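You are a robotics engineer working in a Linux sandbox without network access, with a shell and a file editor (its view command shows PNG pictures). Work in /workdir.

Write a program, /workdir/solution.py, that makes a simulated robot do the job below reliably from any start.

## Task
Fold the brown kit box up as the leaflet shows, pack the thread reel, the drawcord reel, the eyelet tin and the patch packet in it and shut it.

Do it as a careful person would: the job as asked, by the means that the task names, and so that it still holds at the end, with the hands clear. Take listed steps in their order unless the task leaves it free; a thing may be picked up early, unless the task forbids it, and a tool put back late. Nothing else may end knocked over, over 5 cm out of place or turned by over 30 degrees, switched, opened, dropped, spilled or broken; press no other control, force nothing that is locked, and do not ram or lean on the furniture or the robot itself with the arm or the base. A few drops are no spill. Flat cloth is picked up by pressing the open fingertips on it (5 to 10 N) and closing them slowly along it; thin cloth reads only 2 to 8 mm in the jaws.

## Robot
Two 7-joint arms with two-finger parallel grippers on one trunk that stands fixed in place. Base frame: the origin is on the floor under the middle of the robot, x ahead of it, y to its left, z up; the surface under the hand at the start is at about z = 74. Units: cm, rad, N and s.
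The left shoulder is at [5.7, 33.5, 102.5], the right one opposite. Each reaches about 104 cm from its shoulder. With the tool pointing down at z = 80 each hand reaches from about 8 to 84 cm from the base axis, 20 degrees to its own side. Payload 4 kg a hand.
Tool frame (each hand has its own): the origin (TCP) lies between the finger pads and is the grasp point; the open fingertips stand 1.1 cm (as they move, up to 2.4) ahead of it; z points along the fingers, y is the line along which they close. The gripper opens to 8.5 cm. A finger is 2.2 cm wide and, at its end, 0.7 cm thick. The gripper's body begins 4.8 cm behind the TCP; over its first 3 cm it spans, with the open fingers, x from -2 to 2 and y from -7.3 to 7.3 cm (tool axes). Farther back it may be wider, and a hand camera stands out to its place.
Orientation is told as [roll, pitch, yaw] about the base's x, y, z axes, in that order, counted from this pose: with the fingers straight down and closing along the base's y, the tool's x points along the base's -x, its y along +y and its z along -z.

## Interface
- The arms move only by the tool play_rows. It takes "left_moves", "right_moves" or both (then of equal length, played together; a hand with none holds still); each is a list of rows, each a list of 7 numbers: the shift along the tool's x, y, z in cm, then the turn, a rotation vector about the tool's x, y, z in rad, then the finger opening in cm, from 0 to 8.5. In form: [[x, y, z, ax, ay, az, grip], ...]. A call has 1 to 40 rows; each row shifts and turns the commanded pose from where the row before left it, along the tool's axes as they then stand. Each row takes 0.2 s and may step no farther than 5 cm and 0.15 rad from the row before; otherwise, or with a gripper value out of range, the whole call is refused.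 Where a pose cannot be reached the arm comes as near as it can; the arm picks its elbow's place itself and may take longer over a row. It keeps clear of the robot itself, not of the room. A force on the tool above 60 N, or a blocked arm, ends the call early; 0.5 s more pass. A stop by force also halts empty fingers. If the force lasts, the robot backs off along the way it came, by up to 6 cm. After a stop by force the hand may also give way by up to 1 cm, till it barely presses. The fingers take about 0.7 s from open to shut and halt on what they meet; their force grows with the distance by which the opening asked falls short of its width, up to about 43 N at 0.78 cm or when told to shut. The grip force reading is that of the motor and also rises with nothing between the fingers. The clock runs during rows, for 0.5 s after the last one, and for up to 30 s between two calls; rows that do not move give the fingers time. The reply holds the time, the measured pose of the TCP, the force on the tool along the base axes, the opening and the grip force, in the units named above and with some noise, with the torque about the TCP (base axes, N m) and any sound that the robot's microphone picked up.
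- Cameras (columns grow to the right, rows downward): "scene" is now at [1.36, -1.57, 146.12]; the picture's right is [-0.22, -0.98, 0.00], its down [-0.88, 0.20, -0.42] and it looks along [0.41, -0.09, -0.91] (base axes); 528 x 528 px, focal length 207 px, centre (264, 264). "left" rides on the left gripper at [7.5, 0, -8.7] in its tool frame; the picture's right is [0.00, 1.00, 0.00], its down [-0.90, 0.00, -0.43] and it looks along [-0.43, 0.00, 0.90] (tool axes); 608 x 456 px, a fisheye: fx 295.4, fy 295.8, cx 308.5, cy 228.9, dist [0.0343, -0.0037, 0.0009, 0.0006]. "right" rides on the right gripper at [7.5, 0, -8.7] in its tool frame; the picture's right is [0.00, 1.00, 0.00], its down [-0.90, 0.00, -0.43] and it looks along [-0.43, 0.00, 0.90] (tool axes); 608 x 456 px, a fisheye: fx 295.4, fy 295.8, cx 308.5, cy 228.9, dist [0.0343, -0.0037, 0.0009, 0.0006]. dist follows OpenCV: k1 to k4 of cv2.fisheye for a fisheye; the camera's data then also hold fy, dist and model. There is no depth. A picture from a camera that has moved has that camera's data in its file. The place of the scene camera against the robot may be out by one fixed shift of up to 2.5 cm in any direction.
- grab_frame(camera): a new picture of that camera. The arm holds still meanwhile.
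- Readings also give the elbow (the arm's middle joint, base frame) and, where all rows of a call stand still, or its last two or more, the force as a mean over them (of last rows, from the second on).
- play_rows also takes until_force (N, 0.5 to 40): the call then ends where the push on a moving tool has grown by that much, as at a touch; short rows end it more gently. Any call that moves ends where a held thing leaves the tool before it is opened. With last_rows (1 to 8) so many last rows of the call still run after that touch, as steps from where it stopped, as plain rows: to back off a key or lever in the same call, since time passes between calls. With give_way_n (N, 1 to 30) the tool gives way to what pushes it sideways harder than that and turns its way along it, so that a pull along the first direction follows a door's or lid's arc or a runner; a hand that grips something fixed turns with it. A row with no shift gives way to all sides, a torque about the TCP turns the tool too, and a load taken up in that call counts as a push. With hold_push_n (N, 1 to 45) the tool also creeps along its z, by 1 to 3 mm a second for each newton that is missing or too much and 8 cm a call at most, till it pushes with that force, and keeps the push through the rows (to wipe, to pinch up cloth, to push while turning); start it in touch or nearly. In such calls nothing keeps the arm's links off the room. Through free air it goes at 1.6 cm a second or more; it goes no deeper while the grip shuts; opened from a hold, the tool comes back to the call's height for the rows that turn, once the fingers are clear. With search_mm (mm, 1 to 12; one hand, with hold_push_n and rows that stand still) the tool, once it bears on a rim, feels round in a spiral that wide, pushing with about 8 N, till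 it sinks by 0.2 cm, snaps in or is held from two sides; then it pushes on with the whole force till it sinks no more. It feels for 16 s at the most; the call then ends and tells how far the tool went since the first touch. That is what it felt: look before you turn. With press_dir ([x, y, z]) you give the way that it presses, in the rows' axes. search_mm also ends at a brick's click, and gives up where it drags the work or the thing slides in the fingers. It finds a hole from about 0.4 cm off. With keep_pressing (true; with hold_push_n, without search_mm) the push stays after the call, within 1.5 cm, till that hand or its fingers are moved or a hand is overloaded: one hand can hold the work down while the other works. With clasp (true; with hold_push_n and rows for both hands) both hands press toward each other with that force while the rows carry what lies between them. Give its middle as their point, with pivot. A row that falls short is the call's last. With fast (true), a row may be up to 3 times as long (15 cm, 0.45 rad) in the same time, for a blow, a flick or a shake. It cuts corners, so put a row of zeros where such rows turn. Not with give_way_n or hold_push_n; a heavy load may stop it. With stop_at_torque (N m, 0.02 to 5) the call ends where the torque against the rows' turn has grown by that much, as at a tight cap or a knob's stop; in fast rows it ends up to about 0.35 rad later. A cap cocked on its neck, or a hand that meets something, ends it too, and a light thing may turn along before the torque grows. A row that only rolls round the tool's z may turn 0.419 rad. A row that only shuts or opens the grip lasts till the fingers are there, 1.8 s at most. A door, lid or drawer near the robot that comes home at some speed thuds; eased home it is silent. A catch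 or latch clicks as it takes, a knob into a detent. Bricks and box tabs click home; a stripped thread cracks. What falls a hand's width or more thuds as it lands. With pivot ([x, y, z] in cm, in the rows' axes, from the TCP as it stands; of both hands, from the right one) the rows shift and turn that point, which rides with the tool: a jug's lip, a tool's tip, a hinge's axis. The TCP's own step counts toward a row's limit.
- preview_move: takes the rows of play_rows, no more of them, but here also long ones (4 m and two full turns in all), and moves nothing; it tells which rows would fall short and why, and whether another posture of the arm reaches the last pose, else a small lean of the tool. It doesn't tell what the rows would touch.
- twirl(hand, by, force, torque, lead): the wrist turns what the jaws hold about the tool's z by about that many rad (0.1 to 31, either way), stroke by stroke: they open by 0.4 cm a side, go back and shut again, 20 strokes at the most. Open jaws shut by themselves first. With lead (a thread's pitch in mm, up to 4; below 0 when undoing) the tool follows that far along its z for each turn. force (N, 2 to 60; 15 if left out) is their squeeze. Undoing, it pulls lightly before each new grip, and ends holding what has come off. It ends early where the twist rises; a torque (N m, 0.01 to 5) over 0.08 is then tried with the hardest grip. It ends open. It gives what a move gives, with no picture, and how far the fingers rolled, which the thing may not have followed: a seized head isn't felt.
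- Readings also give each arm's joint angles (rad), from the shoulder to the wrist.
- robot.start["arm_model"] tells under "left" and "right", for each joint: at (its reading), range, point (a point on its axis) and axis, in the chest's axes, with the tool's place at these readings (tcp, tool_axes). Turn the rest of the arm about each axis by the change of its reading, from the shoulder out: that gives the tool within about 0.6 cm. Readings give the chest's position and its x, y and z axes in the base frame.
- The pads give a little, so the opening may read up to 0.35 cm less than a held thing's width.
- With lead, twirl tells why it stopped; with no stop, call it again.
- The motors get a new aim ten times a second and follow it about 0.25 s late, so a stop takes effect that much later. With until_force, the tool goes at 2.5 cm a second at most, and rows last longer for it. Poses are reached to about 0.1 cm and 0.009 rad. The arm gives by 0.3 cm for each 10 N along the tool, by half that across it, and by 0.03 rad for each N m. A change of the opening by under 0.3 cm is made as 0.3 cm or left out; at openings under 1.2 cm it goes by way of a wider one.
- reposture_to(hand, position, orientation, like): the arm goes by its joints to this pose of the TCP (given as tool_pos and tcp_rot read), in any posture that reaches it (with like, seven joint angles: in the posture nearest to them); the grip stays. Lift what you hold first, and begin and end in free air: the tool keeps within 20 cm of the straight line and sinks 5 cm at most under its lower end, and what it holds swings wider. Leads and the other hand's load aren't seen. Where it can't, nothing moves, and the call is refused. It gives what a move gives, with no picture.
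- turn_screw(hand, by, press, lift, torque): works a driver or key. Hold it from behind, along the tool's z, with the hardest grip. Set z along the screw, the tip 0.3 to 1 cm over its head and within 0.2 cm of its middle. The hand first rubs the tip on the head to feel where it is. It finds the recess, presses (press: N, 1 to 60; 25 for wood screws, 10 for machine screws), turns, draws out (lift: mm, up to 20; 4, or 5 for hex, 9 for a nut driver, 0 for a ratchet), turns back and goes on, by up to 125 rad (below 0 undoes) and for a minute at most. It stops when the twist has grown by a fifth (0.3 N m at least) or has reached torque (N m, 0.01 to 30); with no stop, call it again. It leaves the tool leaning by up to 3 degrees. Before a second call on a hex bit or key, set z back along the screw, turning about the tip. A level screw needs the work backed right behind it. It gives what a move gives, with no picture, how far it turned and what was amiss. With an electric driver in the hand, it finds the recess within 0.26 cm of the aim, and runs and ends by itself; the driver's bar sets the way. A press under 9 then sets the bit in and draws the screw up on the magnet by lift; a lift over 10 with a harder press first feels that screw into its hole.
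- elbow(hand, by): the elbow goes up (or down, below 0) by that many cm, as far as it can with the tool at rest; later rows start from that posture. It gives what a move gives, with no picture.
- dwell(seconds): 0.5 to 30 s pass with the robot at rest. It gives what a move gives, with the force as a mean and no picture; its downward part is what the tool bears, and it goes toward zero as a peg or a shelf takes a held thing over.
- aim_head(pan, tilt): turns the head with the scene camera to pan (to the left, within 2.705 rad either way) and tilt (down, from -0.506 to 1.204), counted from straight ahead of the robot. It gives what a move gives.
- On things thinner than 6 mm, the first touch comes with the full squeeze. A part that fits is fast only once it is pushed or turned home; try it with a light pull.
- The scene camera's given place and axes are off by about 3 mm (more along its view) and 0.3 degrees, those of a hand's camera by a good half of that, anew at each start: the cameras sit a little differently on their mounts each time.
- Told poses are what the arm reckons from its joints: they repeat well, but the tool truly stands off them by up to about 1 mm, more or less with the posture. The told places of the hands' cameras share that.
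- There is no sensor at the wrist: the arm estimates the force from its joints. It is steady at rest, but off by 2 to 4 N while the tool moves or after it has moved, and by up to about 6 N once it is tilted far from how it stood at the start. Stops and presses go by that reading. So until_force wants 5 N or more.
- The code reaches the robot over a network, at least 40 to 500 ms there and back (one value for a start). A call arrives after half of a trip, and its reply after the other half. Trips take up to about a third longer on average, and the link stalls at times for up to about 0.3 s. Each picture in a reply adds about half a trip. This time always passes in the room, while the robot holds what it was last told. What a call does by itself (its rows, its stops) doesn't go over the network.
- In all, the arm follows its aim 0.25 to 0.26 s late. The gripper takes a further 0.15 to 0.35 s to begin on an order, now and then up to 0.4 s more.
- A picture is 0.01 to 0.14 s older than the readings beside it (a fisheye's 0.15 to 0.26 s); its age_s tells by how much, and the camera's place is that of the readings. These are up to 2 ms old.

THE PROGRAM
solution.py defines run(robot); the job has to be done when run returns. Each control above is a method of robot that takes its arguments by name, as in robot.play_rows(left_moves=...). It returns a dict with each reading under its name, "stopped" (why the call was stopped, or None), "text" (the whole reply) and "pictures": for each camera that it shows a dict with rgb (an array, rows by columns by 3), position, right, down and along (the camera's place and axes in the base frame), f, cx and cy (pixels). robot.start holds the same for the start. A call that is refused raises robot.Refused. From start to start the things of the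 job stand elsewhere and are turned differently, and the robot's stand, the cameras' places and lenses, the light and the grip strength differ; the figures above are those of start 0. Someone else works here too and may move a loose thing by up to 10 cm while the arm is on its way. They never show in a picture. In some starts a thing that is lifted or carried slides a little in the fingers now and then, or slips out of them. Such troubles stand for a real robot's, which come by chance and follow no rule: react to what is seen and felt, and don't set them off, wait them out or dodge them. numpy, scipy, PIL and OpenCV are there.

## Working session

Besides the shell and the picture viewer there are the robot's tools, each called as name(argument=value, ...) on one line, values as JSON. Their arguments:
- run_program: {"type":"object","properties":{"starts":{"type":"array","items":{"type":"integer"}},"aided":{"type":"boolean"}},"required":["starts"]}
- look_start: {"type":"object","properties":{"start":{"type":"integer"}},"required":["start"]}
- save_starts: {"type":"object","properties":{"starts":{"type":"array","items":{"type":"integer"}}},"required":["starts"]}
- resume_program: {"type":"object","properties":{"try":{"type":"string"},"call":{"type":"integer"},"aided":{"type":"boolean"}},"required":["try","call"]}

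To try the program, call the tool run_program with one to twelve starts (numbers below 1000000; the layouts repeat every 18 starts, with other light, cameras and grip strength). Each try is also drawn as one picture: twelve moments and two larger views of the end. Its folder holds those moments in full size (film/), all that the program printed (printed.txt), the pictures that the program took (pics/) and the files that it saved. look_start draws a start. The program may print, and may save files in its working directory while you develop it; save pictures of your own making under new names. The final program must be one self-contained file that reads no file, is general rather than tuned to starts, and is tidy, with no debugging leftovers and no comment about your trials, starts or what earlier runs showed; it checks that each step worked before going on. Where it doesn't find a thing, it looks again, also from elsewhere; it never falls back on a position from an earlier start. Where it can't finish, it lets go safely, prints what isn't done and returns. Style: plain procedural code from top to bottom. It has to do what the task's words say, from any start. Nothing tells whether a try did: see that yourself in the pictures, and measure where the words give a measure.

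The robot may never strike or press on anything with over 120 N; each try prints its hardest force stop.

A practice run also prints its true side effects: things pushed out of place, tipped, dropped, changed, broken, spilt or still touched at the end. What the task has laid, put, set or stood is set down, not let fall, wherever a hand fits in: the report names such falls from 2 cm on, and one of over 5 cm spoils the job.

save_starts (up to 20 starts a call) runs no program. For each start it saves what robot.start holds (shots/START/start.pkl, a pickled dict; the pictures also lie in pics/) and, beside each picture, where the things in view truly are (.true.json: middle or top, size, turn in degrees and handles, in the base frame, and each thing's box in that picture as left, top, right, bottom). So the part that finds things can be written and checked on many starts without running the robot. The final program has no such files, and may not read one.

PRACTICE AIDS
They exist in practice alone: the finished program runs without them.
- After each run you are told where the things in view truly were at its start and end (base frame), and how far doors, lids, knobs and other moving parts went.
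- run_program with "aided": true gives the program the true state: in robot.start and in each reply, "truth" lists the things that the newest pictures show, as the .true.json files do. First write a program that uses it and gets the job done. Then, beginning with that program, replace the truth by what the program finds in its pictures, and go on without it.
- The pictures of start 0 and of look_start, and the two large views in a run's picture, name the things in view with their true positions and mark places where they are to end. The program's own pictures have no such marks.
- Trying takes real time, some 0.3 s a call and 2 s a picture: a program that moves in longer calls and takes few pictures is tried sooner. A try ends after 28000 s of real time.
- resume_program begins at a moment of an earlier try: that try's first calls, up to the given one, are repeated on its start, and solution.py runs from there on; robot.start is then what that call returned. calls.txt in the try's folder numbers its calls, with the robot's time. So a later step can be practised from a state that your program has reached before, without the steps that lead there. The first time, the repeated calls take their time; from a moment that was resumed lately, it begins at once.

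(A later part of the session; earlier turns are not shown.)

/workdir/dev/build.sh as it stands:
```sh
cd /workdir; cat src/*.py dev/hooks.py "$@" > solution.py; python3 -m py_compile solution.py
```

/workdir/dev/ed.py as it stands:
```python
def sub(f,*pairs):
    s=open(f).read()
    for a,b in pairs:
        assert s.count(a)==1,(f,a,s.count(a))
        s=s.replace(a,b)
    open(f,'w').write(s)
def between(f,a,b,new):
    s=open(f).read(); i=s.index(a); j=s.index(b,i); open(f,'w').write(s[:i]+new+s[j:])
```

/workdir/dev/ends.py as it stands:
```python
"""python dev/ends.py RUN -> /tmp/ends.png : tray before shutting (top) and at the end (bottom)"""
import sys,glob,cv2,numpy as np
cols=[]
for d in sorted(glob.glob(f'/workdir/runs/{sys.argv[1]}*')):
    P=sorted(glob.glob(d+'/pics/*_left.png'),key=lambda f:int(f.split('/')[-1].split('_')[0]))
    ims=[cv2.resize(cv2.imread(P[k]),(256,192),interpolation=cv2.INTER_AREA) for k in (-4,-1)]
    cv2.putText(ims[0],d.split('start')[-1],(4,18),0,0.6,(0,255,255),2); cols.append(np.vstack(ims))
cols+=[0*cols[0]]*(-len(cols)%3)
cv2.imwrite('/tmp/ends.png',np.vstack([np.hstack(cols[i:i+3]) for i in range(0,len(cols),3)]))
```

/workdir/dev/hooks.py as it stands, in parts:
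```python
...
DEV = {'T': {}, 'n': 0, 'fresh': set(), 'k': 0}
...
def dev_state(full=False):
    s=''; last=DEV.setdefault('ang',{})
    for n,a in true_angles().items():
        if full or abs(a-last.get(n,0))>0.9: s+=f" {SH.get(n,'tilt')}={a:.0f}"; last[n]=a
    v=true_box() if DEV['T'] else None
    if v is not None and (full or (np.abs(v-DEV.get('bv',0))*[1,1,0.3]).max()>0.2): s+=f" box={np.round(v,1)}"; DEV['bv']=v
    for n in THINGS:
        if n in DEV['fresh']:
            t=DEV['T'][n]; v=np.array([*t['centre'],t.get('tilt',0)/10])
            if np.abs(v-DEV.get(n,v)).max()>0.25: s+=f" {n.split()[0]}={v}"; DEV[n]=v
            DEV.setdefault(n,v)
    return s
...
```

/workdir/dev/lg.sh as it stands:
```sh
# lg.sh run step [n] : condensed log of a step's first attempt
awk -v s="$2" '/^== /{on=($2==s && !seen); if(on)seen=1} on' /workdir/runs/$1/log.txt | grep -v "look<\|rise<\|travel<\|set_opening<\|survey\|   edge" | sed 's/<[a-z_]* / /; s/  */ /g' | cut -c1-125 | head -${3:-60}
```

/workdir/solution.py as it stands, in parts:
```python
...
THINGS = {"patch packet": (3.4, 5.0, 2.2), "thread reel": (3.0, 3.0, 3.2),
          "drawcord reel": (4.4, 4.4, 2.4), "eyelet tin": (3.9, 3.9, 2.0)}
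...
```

View /tmp/ends.png

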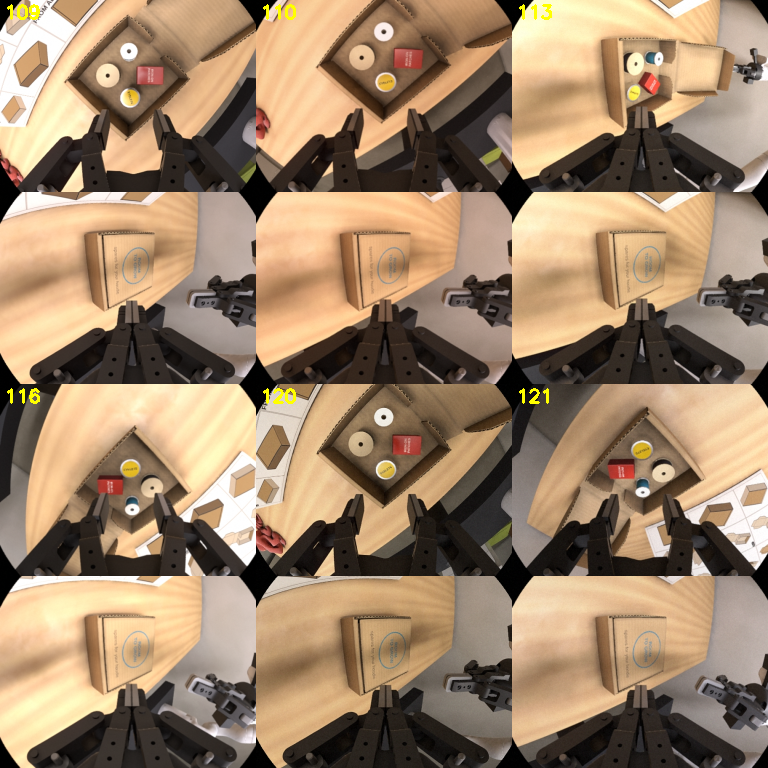

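run_program(starts=[111,114,119,125,115,112])

```text
start 111: the program ran to its end; ended at 1116 s after 390 calls; force stops 0; side effects: none; picture: runs/075_start111/film.png
truly, at the start (base frame, cm): brown kit box middle [37.9, -28.4, 74.1], turned 171.0 degrees; thread reel middle [39.5, 9.7, 75.6], turned 71.0 degrees; brown kit box inside top [37.9, -28.5, 74.3], turned 171.0 degrees; drawcord reel middle [42.1, 17.0, 75.2], turned 73.0 degrees; eyelet tin middle [35.1, 16.5, 75.0], turned -100.0 degrees; patch packet middle [46.6, 8.4, 75.1], turned -51.0 degrees; brown kit box left front ear middle [49.6, -19.3, 74.1], turned to -0.0 degrees (shut 90.0, open 0.0); brown kit box left side middle [48.0, -30.0, 74.1], turned to -0.0 degrees (shut 90.0, open 0.0); leaflet middle [72.0, -15.2, 87.3], turned -80.0 degrees; brown kit box front wall middle [39.5, -17.8, 74.1], turned to -0.0 degrees (shut 90.0, open 0.0); brown kit box left back ear middle [46.3, -40.5, 74.1], turned to 0.0 degrees (shut 90.0, open 0.0); brown kit box wall top middle [40.0, -14.9, 74.1], turned to -0.0 degrees (shut 90.0, open 0.0); brown kit box inner wall middle [40.4, -12.1, 74.1], turned to 0.0 degrees (shut 90.0, open 0.0); brown kit box back wall middle [36.2, -39.0, 74.1], turned to -0.0 degrees (shut 90.0, open 0.0); brown kit box right front ear middle [29.5, -16.2, 74.1], turned to -0.0 degrees (shut 90.0, open 0.0); brown kit box right side middle [27.8, -26.8, 74.1], turned to -0.0 degrees (shut 90.0, open 0.0)
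truly, at the end (base frame, cm): brown kit box middle [43.1, -18.9, 74.1], turned -176.0 degrees; brown kit box inside top [43.1, -19.1, 74.3], turned -176.0 degrees; brown kit box lid middle [43.1, -19.6, 79.1], turned to 93.2 degrees (shut 90.0, open 0.0); brown kit box wall top middle [42.6, -11.0, 79.2], turned to 92.1 degrees (shut 90.0, open 0.0); brown kit box lid flap middle [42.6, -11.9, 76.9], turned to 86.5 degrees (shut 90.0, open 0.0); brown kit box inner wall middle [42.6, -11.4, 76.7], turned to 87.1 degrees (shut 90.0, open 0.0); brown kit box front wall middle [42.6, -10.7, 76.7], turned to 89.5 degrees (shut 90.0, open 0.0); brown kit box left front ear middle [47.3, -10.8, 76.7], turned to 89.6 degrees (shut 90.0, open 0.0); brown kit box right lid wing middle [36.1, -19.7, 77.2], turned to 93.9 degrees (shut 90.0, open 0.0); brown kit box left lid wing middle [50.2, -18.9, 77.2], turned to 92.0 degrees (shut 90.0, open 0.0); brown kit box left side middle [50.7, -18.4, 76.7], turned to 90.5 degrees (shut 90.0, open 0.0); brown kit box right side middle [35.5, -19.4, 76.7], turned to 90.9 degrees (shut 90.0, open 0.0); brown kit box back wall middle [43.6, -27.1, 76.7], turned to 87.6 degrees (shut 90.0, open 0.0); brown kit box left back ear middle [48.3, -26.4, 76.7], turned to 89.5 degrees (shut 90.0, open 0.0); leaflet middle [72.0, -15.2, 87.3], turned -80.0 degrees
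truly, parts that move: brown kit box left front ear turns from 90 (shut) to 0 (open) degrees: -0 at the start, -65.7 to 147.4 on the way, 89.6 at the end; brown kit box left side turns from 90 (shut) to 0 (open) degrees: -0 at the start, -0 to 157 on the way, 90.5 at the end; brown kit box front wall turns from 90 (shut) to 0 (open) degrees: -0 at the start, -0.1 to 90.7 on the way, 89.5 at the end; brown kit box left back ear turns from 90 (shut) to 0 (open) degrees: 0 at the start, -65.7 to 148 on the way, 89.5 at the end; brown kit box wall top turns from 90 (shut) to 0 (open) degrees: -0 at the start, -0 to 95.1 on the way, 92.1 at the end; brown kit box inner wall turns from 90 (shut) to 0 (open) degrees: 0 at the start, 0 to 138.6 on the way, 87.1 at the end; brown kit box back wall turns from 90 (shut) to 0 (open) degrees: -0 at the start, -0 to 91 on the way, 87.6 at the end; brown kit box right front ear turns from 90 (shut) to 0 (open) degrees: -0 at the start, -68 to 148.7 on the way, 89.6 at the end
Trying to pack the eyelet tin: stopped in row 6 (left hand): the held thing left the tool; the commanded pose is now the measured one
The box is folded, packed and shut.

start 114: the program ran to its end; ended at 997 s after 373 calls; force stops 0; side effects: none; picture: runs/075_start114/film.png
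truly, at the start (base frame, cm): brown kit box middle [39.3, -22.1, 74.1], turned 180.0 degrees; thread reel middle [32.7, 13.0, 75.6], turned 76.0 degrees; brown kit box inside top [39.3, -22.3, 74.3], turned 180.0 degrees; drawcord reel middle [41.5, 23.2, 75.2], turned 94.0 degrees; eyelet tin middle [30.8, 22.9, 75.0], turned -107.0 degrees; patch packet middle [38.9, 11.5, 75.1], turned -85.0 degrees; leaflet middle [64.3, -10.6, 87.3], turned -84.0 degrees; brown kit box left front ear middle [49.6, -11.5, 74.1], turned to -0.0 degrees (shut 90.0, open 0.0); brown kit box left side middle [49.6, -22.2, 74.1], turned to -0.0 degrees (shut 90.0, open 0.0); brown kit box front wall middle [39.4, -11.4, 74.1], turned to -0.0 degrees (shut 90.0, open 0.0); brown kit box wall top middle [39.4, -8.5, 74.1], turned to -0.0 degrees (shut 90.0, open 0.0); red long-sleeved top middle [59.1, 39.3, 76.4], its own corners (two of the hem, then the upper outer ends) [[60.4, 48.9, 74.5], [67.9, 30.7, 74.3], [61.5, 35.0, 74.8], [53.6, 38.8, 74.3]], the middle of its top edge [65.7, 41.7, 74.1], 20% lying open; brown kit box inner wall middle [39.5, -5.7, 74.1], turned to 0.0 degrees (shut 90.0, open 0.0); brown kit box left back ear middle [49.4, -32.9, 74.1], turned to 0.0 degrees (shut 90.0, open 0.0); brown kit box back wall middle [39.2, -32.8, 74.1], turned to -0.0 degrees (shut 90.0, open 0.0); brown kit box right front ear middle [29.2, -11.3, 74.1], turned to -0.0 degrees (shut 90.0, open 0.0)
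truly, at the end (base frame, cm): brown kit box middle [41.2, -19.4, 74.1], turned -173.0 degrees; brown kit box inside top [41.2, -19.6, 74.3], turned -173.0 degrees; brown kit box lid middle [41.3, -20.1, 79.2], turned to 92.9 degrees (shut 90.0, open 0.0); brown kit box wall top middle [40.2, -11.6, 79.2], turned to 91.0 degrees (shut 90.0, open 0.0); brown kit box lid flap middle [40.3, -12.4, 77.0], turned to 86.8 degrees (shut 90.0, open 0.0); brown kit box inner wall middle [40.3, -12.0, 76.7], turned to 88.2 degrees (shut 90.0, open 0.0); brown kit box front wall middle [40.2, -11.3, 76.7], turned to 89.5 degrees (shut 90.0, open 0.0); brown kit box right lid wing middle [34.2, -20.7, 77.2], turned to 93.5 degrees (shut 90.0, open 0.0); brown kit box left front ear middle [44.9, -11.1, 76.7], turned to 89.6 degrees (shut 90.0, open 0.0); brown kit box left lid wing middle [48.3, -18.9, 77.2], turned to 92.9 degrees (shut 90.0, open 0.0); brown kit box right side middle [33.6, -20.3, 76.7], turned to 90.7 degrees (shut 90.0, open 0.0); brown kit box left side middle [48.8, -18.5, 76.7], turned to 90.7 degrees (shut 90.0, open 0.0); brown kit box back wall middle [42.2, -27.6, 76.7], turned to 87.6 degrees (shut 90.0, open 0.0); brown kit box left back ear middle [46.9, -26.6, 76.7], turned to 89.5 degrees (shut 90.0, open 0.0); leaflet middle [64.3, -10.6, 87.3], turned -84.0 degrees
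truly, parts that move: brown kit box left front ear turns from 90 (shut) to 0 (open) degrees: -0 at the start, -66.4 to 147.5 on the way, 89.6 at the end; brown kit box left side turns from 90 (shut) to 0 (open) degrees: -0 at the start, -0 to 157.3 on the way, 90.7 at the end; brown kit box front wall turns from 90 (shut) to 0 (open) degrees: -0 at the start, -0.1 to 90.7 on the way, 89.5 at the end; brown kit box wall top turns from 90 (shut) to 0 (open) degrees: -0 at the start, -0 to 95.1 on the way, 91 at the end; brown kit box inner wall turns from 90 (shut) to 0 (open) degrees: 0 at the start, 0 to 138.1 on the way, 88.2 at the end; brown kit box left back ear turns from 90 (shut) to 0 (open) degrees: 0 at the start, -66.3 to 150.5 on the way, 89.5 at the end; brown kit box back wall turns from 90 (shut) to 0 (open) degrees: -0 at the start, -0 to 91.2 on the way, 87.6 at the end; brown kit box right front ear turns from 90 (shut) to 0 (open) degrees: -0 at the start, -63.9 to 148.7 on the way, 89.6 at the end
The box is folded, packed and shut.

start 119: the program ran to its end; ended at 934 s after 352 calls; force stops 0; side effects: none; picture: runs/075_start119/film.png
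truly, at the start (base frame, cm): brown kit box middle [39.6, -17.3, 74.1], turned -162.0 degrees; thread reel middle [32.9, 11.1, 75.6], turned 99.0 degrees; brown kit box inside top [39.7, -17.5, 74.3], turned -162.0 degrees; drawcord reel middle [43.2, 22.0, 75.2], turned 96.0 degrees; eyelet tin middle [33.5, 21.0, 75.0], turned -67.0 degrees; patch packet middle [45.1, 12.3, 75.1], turned -73.0 degrees; leaflet middle [69.3, -12.0, 87.3], turned -89.0 degrees; brown kit box left side middle [49.3, -14.1, 74.1], turned to -0.0 degrees (shut 90.0, open 0.0); brown kit box left back ear middle [52.6, -24.3, 74.1], turned to 0.0 degrees (shut 90.0, open 0.0); brown kit box left front ear middle [45.9, -3.9, 74.1], turned to -0.0 degrees (shut 90.0, open 0.0); brown kit box back wall middle [43.0, -27.5, 74.1], turned to -0.0 degrees (shut 90.0, open 0.0); brown kit box front wall middle [36.3, -7.2, 74.1], turned to -0.0 degrees (shut 90.0, open 0.0); brown kit box left lid wing middle [55.0, -34.7, 74.1], turned to 0.0 degrees (shut 90.0, open 0.0); brown kit box wall top middle [35.3, -4.4, 74.1], turned to -0.0 degrees (shut 90.0, open 0.0); brown kit box inner wall middle [34.5, -1.7, 74.1], turned to 0.0 degrees (shut 90.0, open 0.0); brown kit box lid middle [46.2, -37.2, 74.1], turned to 0.0 degrees (shut 90.0, open 0.0)
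truly, at the end (base frame, cm): brown kit box middle [41.5, -17.3, 74.1], turned -167.0 degrees; brown kit box inside top [41.5, -17.4, 74.3], turned -167.0 degrees; brown kit box lid middle [41.7, -18.0, 79.2], turned to 92.7 degrees (shut 90.0, open 0.0); brown kit box wall top middle [39.7, -9.6, 79.2], turned to 91.5 degrees (shut 90.0, open 0.0); brown kit box lid flap middle [39.9, -10.4, 77.1], turned to 87.0 degrees (shut 90.0, open 0.0); brown kit box inner wall middle [39.8, -10.0, 76.7], turned to 87.7 degrees (shut 90.0, open 0.0); brown kit box front wall middle [39.7, -9.3, 76.7], turned to 89.5 degrees (shut 90.0, open 0.0); brown kit box right lid wing middle [34.7, -19.2, 77.3], turned to 94.3 degrees (shut 90.0, open 0.0); brown kit box left lid wing middle [48.5, -16.1, 77.2], turned to 92.6 degrees (shut 90.0, open 0.0); brown kit box left side middle [48.9, -15.6, 76.7], turned to 90.8 degrees (shut 90.0, open 0.0); brown kit box right side middle [34.1, -19.0, 76.7], turned to 90.8 degrees (shut 90.0, open 0.0); brown kit box back wall middle [43.4, -25.3, 76.7], turned to 87.5 degrees (shut 90.0, open 0.0); brown kit box left back ear middle [47.9, -23.8, 76.7], turned to 89.5 degrees (shut 90.0, open 0.0); leaflet middle [69.3, -12.0, 87.3], turned -89.0 degrees
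truly, parts that move: brown kit box left side turns from 90 (shut) to 0 (open) degrees: -0 at the start, -0 to 156.5 on the way, 90.8 at the end; brown kit box left back ear turns from 90 (shut) to 0 (open) degrees: 0 at the start, -63.9 to 150.6 on the way, 89.5 at the end; brown kit box left front ear turns from 90 (shut) to 0 (open) degrees: -0 at the start, -63.9 to 151.1 on the way, 89.6 at the end; brown kit box back wall turns from 90 (shut) to 0 (open) degrees: -0 at the start, -0 to 91.1 on the way, 87.5 at the end; brown kit box front wall turns from 90 (shut) to 0 (open) degrees: -0 at the start, -0 to 90.7 on the way, 89.5 at the end; brown kit box left lid wing turns from 90 (shut) to 0 (open) degrees: 0 at the start, 0 to 157.8 on the way, 92.6 at the end; brown kit box wall top turns from 90 (shut) to 0 (open) degrees: -0 at the start, -0 to 95.1 on the way, 91.5 at the end; brown kit box inner wall turns from 90 (shut) to 0 (open) degrees: 0 at the start, 0 to 138.2 on the way, 87.7 at the end
The box is folded, packed and shut.

start 125: the program ran to its end; ended at 931 s after 356 calls; force stops 0; side effects: none; picture: runs/075_start125/film.png
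truly, at the start (base frame, cm): brown kit box middle [46.8, -24.8, 74.1], turned 159.0 degrees; thread reel middle [43.2, 13.5, 75.6], turned 98.0 degrees; brown kit box inside top [46.7, -25.0, 74.3], turned 159.0 degrees; drawcord reel middle [51.5, 22.7, 75.2], turned 80.0 degrees; eyelet tin middle [43.1, 21.4, 75.0], turned -104.0 degrees; patch packet middle [53.8, 13.7, 75.1], turned -72.0 degrees; brown kit box right side middle [37.3, -21.2, 74.1], turned to -0.0 degrees (shut 90.0, open 0.0); brown kit box right front ear middle [41.1, -11.2, 74.1], turned to -0.0 degrees (shut 90.0, open 0.0); brown kit box front wall middle [50.6, -14.8, 74.1], turned to -0.0 degrees (shut 90.0, open 0.0); brown kit box wall top middle [51.7, -12.1, 74.1], turned to -0.0 degrees (shut 90.0, open 0.0); brown kit box inner wall middle [52.7, -9.4, 74.1], turned to 0.0 degrees (shut 90.0, open 0.0); brown kit box right back ear middle [33.5, -31.2, 74.1], turned to 0.0 degrees (shut 90.0, open 0.0); brown kit box back wall middle [43.0, -34.9, 74.1], turned to -0.0 degrees (shut 90.0, open 0.0); red long-sleeved top middle [74.1, 39.3, 76.4], its own corners (two of the hem, then the upper outer ends) [[75.4, 48.9, 74.5], [82.9, 30.7, 74.3], [76.6, 35.0, 74.8], [68.6, 38.7, 74.3]], the middle of its top edge [80.7, 41.7, 74.1], 20% lying open; brown kit box left side middle [56.4, -28.5, 74.1], turned to -0.0 degrees (shut 90.0, open 0.0); brown kit box left front ear middle [60.2, -18.4, 74.1], turned to -0.0 degrees (shut 90.0, open 0.0)
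truly, at the end (base frame, cm): brown kit box inside top [50.9, -15.7, 74.3], turned 172.0 degrees; brown kit box lid middle [50.8, -16.3, 79.2], turned to 92.8 degrees (shut 90.0, open 0.0); brown kit box wall top middle [52.0, -7.8, 79.2], turned to 91.8 degrees (shut 90.0, open 0.0); brown kit box lid flap middle [51.9, -8.6, 77.1], turned to 86.9 degrees (shut 90.0, open 0.0); brown kit box inner wall middle [52.0, -8.2, 76.7], turned to 87.4 degrees (shut 90.0, open 0.0); brown kit box right lid wing middle [43.9, -15.0, 77.2], turned to 94.0 degrees (shut 90.0, open 0.0); brown kit box front wall middle [52.1, -7.5, 76.7], turned to 89.5 degrees (shut 90.0, open 0.0); brown kit box right side middle [43.4, -14.5, 76.7], turned to 91.3 degrees (shut 90.0, open 0.0); brown kit box left lid wing middle [57.9, -17.0, 77.2], turned to 92.1 degrees (shut 90.0, open 0.0); brown kit box left side middle [58.5, -16.6, 76.7], turned to 89.6 degrees (shut 90.0, open 0.0); brown kit box back wall middle [49.8, -23.7, 76.7], turned to 87.5 degrees (shut 90.0, open 0.0); brown kit box left back ear middle [54.6, -24.0, 76.7], turned to 89.4 degrees (shut 90.0, open 0.0); leaflet middle [80.5, -16.5, 87.3], turned -97.0 degrees
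truly, parts that move: brown kit box right side turns from 90 (shut) to 0 (open) degrees: -0 at the start, -0 to 158.1 on the way, 91.3 at the end; brown kit box right front ear turns from 90 (shut) to 0 (open) degrees: -0 at the start, -69.3 to 152.9 on the way, 89.6 at the end; brown kit box front wall turns from 90 (shut) to 0 (open) degrees: -0 at the start, -0.1 to 90.6 on the way, 89.5 at the end; brown kit box wall top turns from 90 (shut) to 0 (open) degrees: -0 at the start, -0 to 95.1 on the way, 91.8 at the end; brown kit box inner wall turns from 90 (shut) to 0 (open) degrees: 0 at the start, 0 to 133.5 on the way, 87.4 at the end; brown kit box right back ear turns from 90 (shut) to 0 (open) degrees: 0 at the start, -69.2 to 154.5 on the way, 89.9 at the end; brown kit box back wall turns from 90 (shut) to 0 (open) degrees: -0 at the start, -0 to 91 on the way, 87.5 at the end; brown kit box left side turns from 90 (shut) to 0 (open) degrees: -0 at the start, -0 to 149.1 on the way, 89.6 at the end
The box is folded, packed and shut.

start 115: the program ran to its end; ended at 987 s after 353 calls; force stops 0; side effects: none; picture: runs/075_start115/film.png
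truly, at the start (base frame, cm): brown kit box middle [40.2, -17.4, 74.1], turned -172.0 degrees; thread reel middle [31.8, 6.1, 75.6], turned 67.0 degrees; brown kit box inside top [40.3, -17.5, 74.3], turned -172.0 degrees; drawcord reel middle [47.2, 15.9, 75.2], turned 76.0 degrees; eyelet tin middle [34.1, 19.2, 75.0], turned -105.0 degrees; patch packet middle [43.6, 7.1, 75.1], turned -86.0 degrees; brown kit box left back ear middle [51.9, -26.5, 74.1], turned to 0.0 degrees (shut 90.0, open 0.0); brown kit box left side middle [50.3, -15.9, 74.1], turned to -0.0 degrees (shut 90.0, open 0.0); brown kit box back wall middle [41.8, -28.0, 74.1], turned to -0.0 degrees (shut 90.0, open 0.0); leaflet middle [73.7, -16.2, 87.3], turned -103.0 degrees; red long-sleeved top middle [64.1, 34.3, 76.4], its own corners (two of the hem, then the upper outer ends) [[65.4, 43.9, 74.5], [72.9, 25.7, 74.3], [66.5, 30.0, 74.8], [58.6, 33.8, 74.3]], the middle of its top edge [70.7, 36.7, 74.1], 20% lying open; brown kit box left lid wing middle [52.4, -37.1, 74.1], turned to 0.0 degrees (shut 90.0, open 0.0); brown kit box lid middle [43.3, -38.1, 74.1], turned to 0.0 degrees (shut 90.0, open 0.0); brown kit box left front ear middle [48.8, -5.3, 74.1], turned to -0.0 degrees (shut 90.0, open 0.0); brown kit box front wall middle [38.7, -6.8, 74.1], turned to -0.0 degrees (shut 90.0, open 0.0); brown kit box right back ear middle [31.7, -29.4, 74.1], turned to 0.0 degrees (shut 90.0, open 0.0)
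truly, at the end (base frame, cm): brown kit box middle [41.9, -17.2, 74.1], turned -171.0 degrees; brown kit box inside top [41.9, -17.4, 74.3], turned -171.0 degrees; brown kit box lid middle [42.0, -17.9, 79.2], turned to 92.8 degrees (shut 90.0, open 0.0); brown kit box wall top middle [40.6, -9.4, 79.2], turned to 91.5 degrees (shut 90.0, open 0.0); brown kit box lid flap middle [40.8, -10.3, 77.1], turned to 86.9 degrees (shut 90.0, open 0.0); brown kit box front wall middle [40.6, -9.1, 76.7], turned to 89.5 degrees (shut 90.0, open 0.0); brown kit box inner wall middle [40.7, -9.8, 76.7], turned to 87.7 degrees (shut 90.0, open 0.0); brown kit box right lid wing middle [34.9, -18.7, 77.2], turned to 92.9 degrees (shut 90.0, open 0.0); brown kit box left lid wing middle [49.0, -16.5, 77.2], turned to 92.7 degrees (shut 90.0, open 0.0); brown kit box left front ear middle [45.3, -8.7, 76.7], turned to 89.6 degrees (shut 90.0, open 0.0); brown kit box right side middle [34.3, -18.4, 76.7], turned to 90.3 degrees (shut 90.0, open 0.0); brown kit box left side middle [49.4, -16.0, 76.7], turned to 89.9 degrees (shut 90.0, open 0.0); brown kit box back wall middle [43.2, -25.4, 76.7], turned to 87.5 degrees (shut 90.0, open 0.0); brown kit box left back ear middle [47.8, -24.2, 76.7], turned to 89.5 degrees (shut 90.0, open 0.0); leaflet middle [73.7, -16.2, 87.3], turned -103.0 degrees
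truly, parts that move: brown kit box left back ear turns from 90 (shut) to 0 (open) degrees: 0 at the start, -60.1 to 146.8 on the way, 89.5 at the end; brown kit box left side turns from 90 (shut) to 0 (open) degrees: -0 at the start, -0 to 155.3 on the way, 89.9 at the end; brown kit box back wall turns from 90 (shut) to 0 (open) degrees: -0 at the start, -0 to 91.2 on the way, 87.5 at the end; brown kit box left lid wing turns from 90 (shut) to 0 (open) degrees: 0 at the start, 0 to 157.5 on the way, 92.7 at the end; brown kit box lid turns from 90 (shut) to 0 (open) degrees: 0 at the start, 0 to 92.8 on the way, 92.8 at the end; brown kit box left front ear turns from 90 (shut) to 0 (open) degrees: -0 at the start, -60.1 to 145.5 on the way, 89.6 at the end; brown kit box front wall turns from 90 (shut) to 0 (open) degrees: -0 at the start, -0.1 to 90.7 on the way, 89.5 at the end; brown kit box right back ear turns from 90 (shut) to 0 (open) degrees: 0 at the start, -68 to 156.5 on the way, 90.1 at the end
The box is folded, packed and shut.

start 112: the program ran to its end; ended at 1318 s after 485 calls; force stops 0; side effects: none; picture: runs/075_start112/film.png
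truly, at the start (base frame, cm): brown kit box middle [63.2, -22.8, 74.1], turned -169.0 degrees; thread reel middle [58.0, 12.5, 75.6], turned 111.0 degrees; brown kit box inside top [63.3, -23.0, 74.3], turned -169.0 degrees; drawcord reel middle [71.0, 18.9, 75.2], turned 62.0 degrees; eyelet tin middle [59.1, 19.1, 75.0], turned -121.0 degrees; patch packet middle [71.6, 5.5, 75.1], turned -118.0 degrees; brown kit box right front ear middle [51.2, -14.1, 74.1], turned to -0.0 degrees (shut 90.0, open 0.0); brown kit box right side middle [53.2, -24.7, 74.1], turned to -0.0 degrees (shut 90.0, open 0.0); brown kit box front wall middle [61.3, -12.2, 74.1], turned to -0.0 degrees (shut 90.0, open 0.0); brown kit box wall top middle [60.7, -9.4, 74.1], turned to -0.0 degrees (shut 90.0, open 0.0); brown kit box inner wall middle [60.2, -6.6, 74.1], turned to 0.0 degrees (shut 90.0, open 0.0); brown kit box right back ear middle [55.2, -35.2, 74.1], turned to 0.0 degrees (shut 90.0, open 0.0); brown kit box back wall middle [65.2, -33.3, 74.1], turned to -0.0 degrees (shut 90.0, open 0.0); brown kit box left front ear middle [71.3, -10.3, 74.1], turned to -0.0 degrees (shut 90.0, open 0.0); brown kit box left side middle [73.3, -20.9, 74.1], turned to -0.0 degrees (shut 90.0, open 0.0); brown kit box left back ear middle [75.2, -31.4, 74.1], turned to 0.0 degrees (shut 90.0, open 0.0)
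truly, at the end (base frame, cm): brown kit box middle [59.2, -10.0, 74.1], turned 180.0 degrees; brown kit box inside top [59.2, -10.1, 74.3], turned 180.0 degrees; brown kit box lid middle [59.2, -10.7, 79.1], turned to 93.3 degrees (shut 90.0, open 0.0); brown kit box wall top middle [59.2, -2.1, 79.2], turned to 91.3 degrees (shut 90.0, open 0.0); brown kit box lid flap middle [59.2, -3.0, 76.9], turned to 86.4 degrees (shut 90.0, open 0.0); brown kit box inner wall middle [59.2, -2.5, 76.7], turned to 87.9 degrees (shut 90.0, open 0.0); brown kit box front wall middle [59.2, -1.8, 76.7], turned to 89.5 degrees (shut 90.0, open 0.0); brown kit box right lid wing middle [52.1, -10.4, 77.2], turned to 93.0 degrees (shut 90.0, open 0.0); brown kit box right side middle [51.5, -9.9, 76.7], turned to 90.4 degrees (shut 90.0, open 0.0); brown kit box left lid wing middle [66.3, -10.4, 77.2], turned to 91.8 degrees (shut 90.0, open 0.0); brown kit box left side middle [66.8, -10.0, 76.7], turned to 89.5 degrees (shut 90.0, open 0.0); brown kit box back wall middle [59.1, -18.2, 76.7], turned to 87.6 degrees (shut 90.0, open 0.0); brown kit box left back ear middle [63.9, -17.8, 76.7], turned to 89.4 degrees (shut 90.0, open 0.0); leaflet middle [96.1, -20.4, 87.3], turned -89.0 degrees
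truly, parts that move: brown kit box right front ear turns from 90 (shut) to 0 (open) degrees: -0 at the start, -68.4 to 149.6 on the way, 89.6 at the end; brown kit box right side turns from 90 (shut) to 0 (open) degrees: -0 at the start, -0.1 to 157.8 on the way, 90.4 at the end; brown kit box front wall turns from 90 (shut) to 0 (open) degrees: -0 at the start, -0.1 to 90.6 on the way, 89.5 at the end; brown kit box wall top turns from 90 (shut) to 0 (open) degrees: -0 at the start, -0 to 95.1 on the way, 91.3 at the end; brown kit box inner wall turns from 90 (shut) to 0 (open) degrees: 0 at the start, 0 to 131.2 on the way, 87.9 at the end; brown kit box right back ear turns from 90 (shut) to 0 (open) degrees: 0 at the start, -68.4 to 155 on the way, 90.1 at the end; brown kit box back wall turns from 90 (shut) to 0 (open) degrees: -0 at the start, -0 to 91.2 on the way, 87.6 at the end; brown kit box left front ear turns from 90 (shut) to 0 (open) degrees: -0 at the start, -30.6 to 146.2 on the way, 89.6 at the end
The box is folded, packed and shut.
```

```bash
cd /workdir; python dev/ends.py 075; cat src/*.py | cmp - solution.py && echo same; cp solution.py old/solution_075.py
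```

```text
same
```

View /tmp/ends.png

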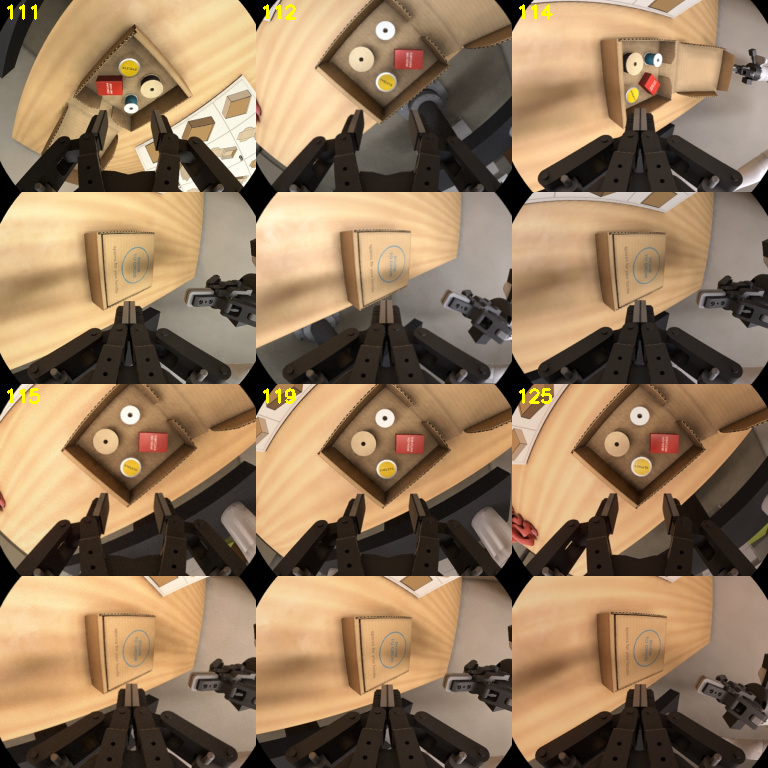

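```bash
cd /workdir
python - <<'E'
exec(open('dev/ed.py').read())
sub('dev/hooks.py',("""    for n in THINGS:
        if n in DEV['fresh']:""","""    if 'leaflet' in DEV['fresh']:
        v=np.array(DEV['T']['leaflet']['centre'])
        if np.abs(v-DEV.setdefault('lf',v)).max()>0.05: s+=f" LEAFLET={v}"; DEV['lf']=v
    for n in THINGS:
        if n in DEV['fresh']:"""))
E
sh dev/build.sh
```

```text
(no output)
```

run_program(starts=[116,109,114], aided=true)

```text
start 116: the program ran to its end; ended at 930 s after 355 calls; force stops 0; side effects: none; picture: runs/076_start116/film.png
truly, at the start (base frame, cm): brown kit box middle [51.9, -11.1, 74.1], turned 147.0 degrees; thread reel middle [37.0, 12.3, 75.6], turned 95.0 degrees; brown kit box inside top [51.8, -11.2, 74.3], turned 147.0 degrees; drawcord reel middle [51.2, 23.5, 75.2], turned 86.0 degrees; eyelet tin middle [37.1, 21.9, 75.0], turned -97.0 degrees; patch packet middle [50.2, 13.3, 75.1], turned -103.0 degrees; brown kit box left side middle [60.4, -16.7, 74.1], turned to -0.0 degrees (shut 90.0, open 0.0); brown kit box back wall middle [46.0, -20.1, 74.1], turned to -0.0 degrees (shut 90.0, open 0.0); brown kit box front wall middle [57.8, -2.1, 74.1], turned to -0.0 degrees (shut 90.0, open 0.0); brown kit box right side middle [43.4, -5.5, 74.1], turned to -0.0 degrees (shut 90.0, open 0.0); brown kit box right front ear middle [49.3, 3.5, 74.1], turned to -0.0 degrees (shut 90.0, open 0.0); brown kit box left back ear middle [54.5, -25.6, 74.1], turned to 0.0 degrees (shut 90.0, open 0.0); brown kit box wall top middle [59.4, 0.3, 74.1], turned to -0.0 degrees (shut 90.0, open 0.0); brown kit box left front ear middle [66.4, -7.8, 74.1], turned to -0.0 degrees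 (shut 90.0, open 0.0); leaflet middle [78.3, -11.7, 87.3], turned -95.0 degrees; brown kit box right back ear middle [37.5, -14.4, 74.1], turned to 0.0 degrees (shut 90.0, open 0.0)
truly, at the end (base frame, cm): brown kit box middle [53.7, -11.3, 74.1], turned 163.0 degrees; brown kit box inside top [53.7, -11.4, 74.3], turned 163.0 degrees; brown kit box wall top middle [56.0, -3.8, 79.2], turned to 91.8 degrees (shut 90.0, open 0.0); brown kit box lid middle [53.5, -11.9, 79.0], turned to 94.1 degrees (shut 90.0, open 0.0); brown kit box lid flap middle [55.7, -4.6, 76.7], turned to 85.6 degrees (shut 90.0, open 0.0); brown kit box inner wall middle [55.9, -4.1, 76.7], turned to 87.4 degrees (shut 90.0, open 0.0); brown kit box front wall middle [56.1, -3.4, 76.7], turned to 89.5 degrees (shut 90.0, open 0.0); brown kit box right lid wing middle [46.8, -9.7, 77.0], turned to 93.8 degrees (shut 90.0, open 0.0); brown kit box right side middle [46.4, -9.1, 76.7], turned to 90.7 degrees (shut 90.0, open 0.0); brown kit box left lid wing middle [60.4, -13.8, 77.0], turned to 92.0 degrees (shut 90.0, open 0.0); brown kit box left side middle [61.0, -13.5, 76.7], turned to 90.6 degrees (shut 90.0, open 0.0); brown kit box back wall middle [51.3, -19.2, 76.7], turned to 87.6 degrees (shut 90.0, open 0.0); leaflet middle [78.3, -11.7, 87.3], turned -95.0 degrees; red long-sleeved top middle [69.1, 39.3, 76.4], its own corners (two of the hem, then the upper outer ends) [[70.4, 49.0, 74.5], [77.9, 30.7, 74.3], [71.5, 35.0, 74.8], [63.6, 38.8, 74.3]], the middle of its top edge [75.7, 41.7, 74.1], 20% lying open
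truly, parts that move: brown kit box left side turns from 90 (shut) to 0 (open) degrees: -0 at the start, -0 to 155.5 on the way, 90.6 at the end; brown kit box back wall turns from 90 (shut) to 0 (open) degrees: -0 at the start, -0 to 90.5 on the way, 87.6 at the end; brown kit box front wall turns from 90 (shut) to 0 (open) degrees: -0 at the start, -0 to 90.7 on the way, 89.5 at the end; brown kit box right side turns from 90 (shut) to 0 (open) degrees: -0 at the start, -0 to 158.7 on the way, 90.7 at the end; brown kit box right front ear turns from 90 (shut) to 0 (open) degrees: -0 at the start, -71.2 to 147.6 on the way, 89.6 at the end; brown kit box left back ear turns from 90 (shut) to 0 (open) degrees: 0 at the start, -60.3 to 151.9 on the way, 87 at the end; brown kit box wall top turns from 90 (shut) to 0 (open) degrees: -0 at the start, -0 to 95.1 on the way, 91.8 at the end; brown kit box left front ear turns from 90 (shut) to 0 (open) degrees: -0 at the start, -60.3 to 149.1 on the way, 89.6 at the end
The box is folded, packed and shut.

start 109: the program ran to its end; ended at 1042 s after 403 calls; force stops 0; side effects: none; picture: runs/076_start109/film.png
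truly, at the start (base frame, cm): brown kit box middle [39.9, -17.3, 74.1], turned 148.0 degrees; thread reel middle [36.4, 18.8, 75.6], turned 109.0 degrees; brown kit box inside top [39.8, -17.4, 74.3], turned 148.0 degrees; drawcord reel middle [41.8, 25.9, 75.2], turned 128.0 degrees; eyelet tin middle [31.6, 27.1, 75.0], turned -79.0 degrees; patch packet middle [43.9, 17.6, 75.1], turned -93.0 degrees; red long-sleeved top middle [64.1, 44.3, 76.4], its own corners (two of the hem, then the upper outer ends) [[65.4, 53.9, 74.5], [72.9, 35.7, 74.3], [66.6, 40.0, 74.8], [58.6, 43.7, 74.3]], the middle of its top edge [70.7, 46.7, 74.1], 20% lying open; brown kit box left back ear middle [42.9, -31.7, 74.1], turned to 0.0 degrees (shut 90.0, open 0.0); brown kit box left side middle [48.6, -22.7, 74.1], turned to -0.0 degrees (shut 90.0, open 0.0); brown kit box left lid wing middle [36.5, -40.2, 74.1], turned to 0.0 degrees (shut 90.0, open 0.0); brown kit box back wall middle [34.2, -26.4, 74.1], turned to -0.0 degrees (shut 90.0, open 0.0); brown kit box left front ear middle [54.2, -13.5, 74.1], turned to -0.0 degrees (shut 90.0, open 0.0); brown kit box lid middle [28.9, -35.1, 74.1], turned to -0.0 degrees (shut 90.0, open 0.0); leaflet middle [70.8, -9.8, 87.3], turned -88.0 degrees; brown kit box front wall middle [45.5, -8.2, 74.1], turned to -0.0 degrees (shut 90.0, open 0.0); brown kit box right back ear middle [25.6, -21.0, 74.1], turned to 0.0 degrees (shut 90.0, open 0.0)
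truly, at the end (base frame, cm): brown kit box middle [46.2, -18.1, 74.1], turned 176.0 degrees; brown kit box inside top [46.2, -18.3, 74.3], turned 176.0 degrees; brown kit box lid middle [46.1, -18.8, 79.2], turned to 92.9 degrees (shut 90.0, open 0.0); brown kit box wall top middle [46.7, -10.3, 79.2], turned to 91.3 degrees (shut 90.0, open 0.0); brown kit box lid flap middle [46.7, -11.1, 77.0], turned to 86.9 degrees (shut 90.0, open 0.0); brown kit box front wall middle [46.7, -9.9, 76.7], turned to 89.5 degrees (shut 90.0, open 0.0); brown kit box inner wall middle [46.7, -10.6, 76.7], turned to 87.9 degrees (shut 90.0, open 0.0); brown kit box right lid wing middle [39.1, -18.0, 77.2], turned to 93.4 degrees (shut 90.0, open 0.0); brown kit box left lid wing middle [53.3, -19.0, 77.2], turned to 92.6 degrees (shut 90.0, open 0.0); brown kit box left front ear middle [51.4, -10.6, 76.7], turned to 89.6 degrees (shut 90.0, open 0.0); brown kit box left side middle [53.8, -18.6, 76.7], turned to 90.7 degrees (shut 90.0, open 0.0); brown kit box right side middle [38.6, -17.6, 76.7], turned to 90.8 degrees (shut 90.0, open 0.0); brown kit box back wall middle [45.6, -26.3, 76.7], turned to 87.6 degrees (shut 90.0, open 0.0); brown kit box left back ear middle [50.4, -26.2, 76.7], turned to 89.5 degrees (shut 90.0, open 0.0); leaflet middle [70.8, -9.8, 87.3], turned -88.0 degrees
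truly, parts that move: brown kit box left back ear turns from 90 (shut) to 0 (open) degrees: 0 at the start, -68.6 to 150.3 on the way, 89.5 at the end; brown kit box left side turns from 90 (shut) to 0 (open) degrees: -0 at the start, -0 to 157.9 on the way, 90.7 at the end; brown kit box left lid wing turns from 90 (shut) to 0 (open) degrees: 0 at the start, 0 to 157.7 on the way, 92.6 at the end; brown kit box back wall turns from 90 (shut) to 0 (open) degrees: -0 at the start, -0 to 91.2 on the way, 87.6 at the end; brown kit box left front ear turns from 90 (shut) to 0 (open) degrees: -0 at the start, -68.6 to 152.1 on the way, 89.6 at the end; brown kit box lid turns from 90 (shut) to 0 (open) degrees: -0 at the start, -0 to 92.9 on the way, 92.9 at the end; brown kit box front wall turns from 90 (shut) to 0 (open) degrees: -0 at the start, -0.1 to 90.7 on the way, 89.5 at the end; brown kit box right back ear turns from 90 (shut) to 0 (open) degrees: 0 at the start, -71.8 to 157.9 on the way, 90.7 at the end
Trying to pack the thread reel: stopped in row 15 (left hand): the held thing left the tool; the commanded pose is now the measured one
The box is folded, packed and shut.

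start 114: the program ran to its end; ended at 969 s after 349 calls; force stops 0; side effects: none; picture: runs/076_start114/film.png
truly, at the start (base frame, cm): brown kit box middle [39.3, -22.1, 74.1], turned 180.0 degrees; thread reel middle [32.7, 13.0, 75.6], turned 76.0 degrees; brown kit box inside top [39.3, -22.3, 74.3], turned 180.0 degrees; drawcord reel middle [41.5, 23.2, 75.2], turned 94.0 degrees; eyelet tin middle [30.8, 22.9, 75.0], turned -107.0 degrees; patch packet middle [38.9, 11.5, 75.1], turned -85.0 degrees; leaflet middle [64.3, -10.6, 87.3], turned -84.0 degrees; brown kit box left front ear middle [49.6, -11.5, 74.1], turned to -0.0 degrees (shut 90.0, open 0.0); brown kit box left side middle [49.6, -22.2, 74.1], turned to -0.0 degrees (shut 90.0, open 0.0); brown kit box front wall middle [39.4, -11.4, 74.1], turned to -0.0 degrees (shut 90.0, open 0.0); brown kit box wall top middle [39.4, -8.5, 74.1], turned to -0.0 degrees (shut 90.0, open 0.0); red long-sleeved top middle [59.1, 39.3, 76.4], its own corners (two of the hem, then the upper outer ends) [[60.4, 48.9, 74.5], [67.9, 30.7, 74.3], [61.5, 35.0, 74.8], [53.6, 38.8, 74.3]], the middle of its top edge [65.7, 41.7, 74.1], 20% lying open; brown kit box inner wall middle [39.5, -5.7, 74.1], turned to 0.0 degrees (shut 90.0, open 0.0); brown kit box left back ear middle [49.4, -32.9, 74.1], turned to 0.0 degrees (shut 90.0, open 0.0); brown kit box back wall middle [39.2, -32.8, 74.1], turned to -0.0 degrees (shut 90.0, open 0.0); brown kit box right front ear middle [29.2, -11.3, 74.1], turned to -0.0 degrees (shut 90.0, open 0.0)
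truly, at the end (base frame, cm): brown kit box middle [37.0, -21.0, 74.1], turned -167.0 degrees; brown kit box inside top [37.0, -21.2, 74.3], turned -167.0 degrees; brown kit box lid middle [37.1, -21.7, 79.2], turned to 92.8 degrees (shut 90.0, open 0.0); brown kit box wall top middle [35.3, -13.3, 79.2], turned to 91.5 degrees (shut 90.0, open 0.0); brown kit box lid flap middle [35.4, -14.2, 77.1], turned to 86.9 degrees (shut 90.0, open 0.0); brown kit box inner wall middle [35.3, -13.7, 76.7], turned to 87.7 degrees (shut 90.0, open 0.0); brown kit box front wall middle [35.2, -13.0, 76.7], turned to 89.5 degrees (shut 90.0, open 0.0); brown kit box right lid wing middle [30.2, -23.0, 77.2], turned to 93.6 degrees (shut 90.0, open 0.0); brown kit box left lid wing middle [44.0, -19.8, 77.2], turned to 92.7 degrees (shut 90.0, open 0.0); brown kit box left front ear middle [39.8, -12.3, 76.7], turned to 89.6 degrees (shut 90.0, open 0.0); brown kit box right side middle [29.6, -22.7, 76.7], turned to 91.1 degrees (shut 90.0, open 0.0); brown kit box left side middle [44.4, -19.3, 76.7], turned to 90.4 degrees (shut 90.0, open 0.0); brown kit box back wall middle [38.8, -29.1, 76.7], turned to 87.5 degrees (shut 90.0, open 0.0); brown kit box left back ear middle [43.4, -27.6, 76.7], turned to 89.5 degrees (shut 90.0, open 0.0); leaflet middle [64.3, -10.6, 87.3], turned -84.0 degrees
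truly, parts that move: brown kit box left front ear turns from 90 (shut) to 0 (open) degrees: -0 at the start, -68.1 to 147.5 on the way, 89.6 at the end; brown kit box left side turns from 90 (shut) to 0 (open) degrees: -0 at the start, -0 to 157.7 on the way, 90.4 at the end; brown kit box front wall turns from 90 (shut) to 0 (open) degrees: -0 at the start, -0.1 to 90.7 on the way, 89.5 at the end; brown kit box wall top turns from 90 (shut) to 0 (open) degrees: -0 at the start, -0 to 95.1 on the way, 91.5 at the end; brown kit box inner wall turns from 90 (shut) to 0 (open) degrees: 0 at the start, 0 to 138 on the way, 87.7 at the end; brown kit box left back ear turns from 90 (shut) to 0 (open) degrees: 0 at the start, -68 to 147.9 on the way, 89.5 at the end; brown kit box back wall turns from 90 (shut) to 0 (open) degrees: -0 at the start, -0 to 90.9 on the way, 87.5 at the end; brown kit box right front ear turns from 90 (shut) to 0 (open) degrees: -0 at the start, -61.5 to 151.4 on the way, 89.6 at the end
The box is folded, packed and shut.
```

```bash
cd /workdir; cp old/solution_075.py solution.py; grep -B3 -A1 "LEAFLET" runs/076_start116/log.txt | sed 's/  */ /g' | cut -c1-150 | head -20; echo; grep -B4 "NOT FOUND" runs/076_start109/log.txt | sed 's/  */ /g'| cut -c1-150 | head -8; echo; sh dev/lg.sh 076_start114 14 60 | sed 's/ \(patch\|thread\|drawcord\|eyelet\)=.*//; s/#[0-9]* //' | sed -n '12,23p' | cut -c1-100
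```

```text
 box [ 36.87 -21.17 12.55] q0.21 err[-0.65 -0.04 -0.36] OFF {}
shut_lid l[-0. 6.9 6.7] F[-3 1 -6] Lid=65 Fl=104
shut_lid r[ 0.1 -1.6 7.4] F[ 2 -4 10] Lid=73 Fl=116 box=[ 37. -20.9 12.7]
shut_lid l[-0.1 7.4 6.6] F[-4 3 -6]r[ 0.1 -1.5 7.1] F[ 1 -4 9] Lid=76 Fl=104
shut_lid l[-0. 8.9 4.1] F[-3 1 -4] Nbe=90 Lid=79 Fl=97
press r[ 0.1 -0.2 6.7] F[-1 -3 4] Lid=82
press r[0. 1.8 6.4] F[ 0 -3 3] Lid=86 Fl=94
press r[0. 4.4 6. ] F[-1 -3 4] Lid=89 Fl=90
press r[0. 4.9 5.2] F[-1 -3 8] Lid=92 Fl=88
wait dwell
shut_lid r[-0. 4.9 7. ] F[ 0 -2 2] Fl=87
shut_lid l[-0. 11.4 4.2] F[-3 -1 -4]
```

```bash
cd /workdir && cmp solution.py old/solution_075.py && echo same && wc -l solution.py && python -c "import ast;ast.parse(open('solution.py').read());print('parses')" && grep -nE "truth|open\(|np\.load|pickle|imwrite|\.save\(" solution.py | head; ls -d runs/* tries/* 2>/dev/null | tail -20
```

```text
same
1566 solution.py
parses
runs/069_start52
runs/070_start50
runs/071_start50
runs/072_start50
runs/073_start50
runs/074_start109
runs/074_start110
runs/074_start113
runs/074_start116
runs/074_start120
runs/074_start121
runs/075_start111
runs/075_start112
runs/075_start114
runs/075_start115
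runs/075_start119
runs/075_start125
runs/076_start109
runs/076_start114
runs/076_start116
```

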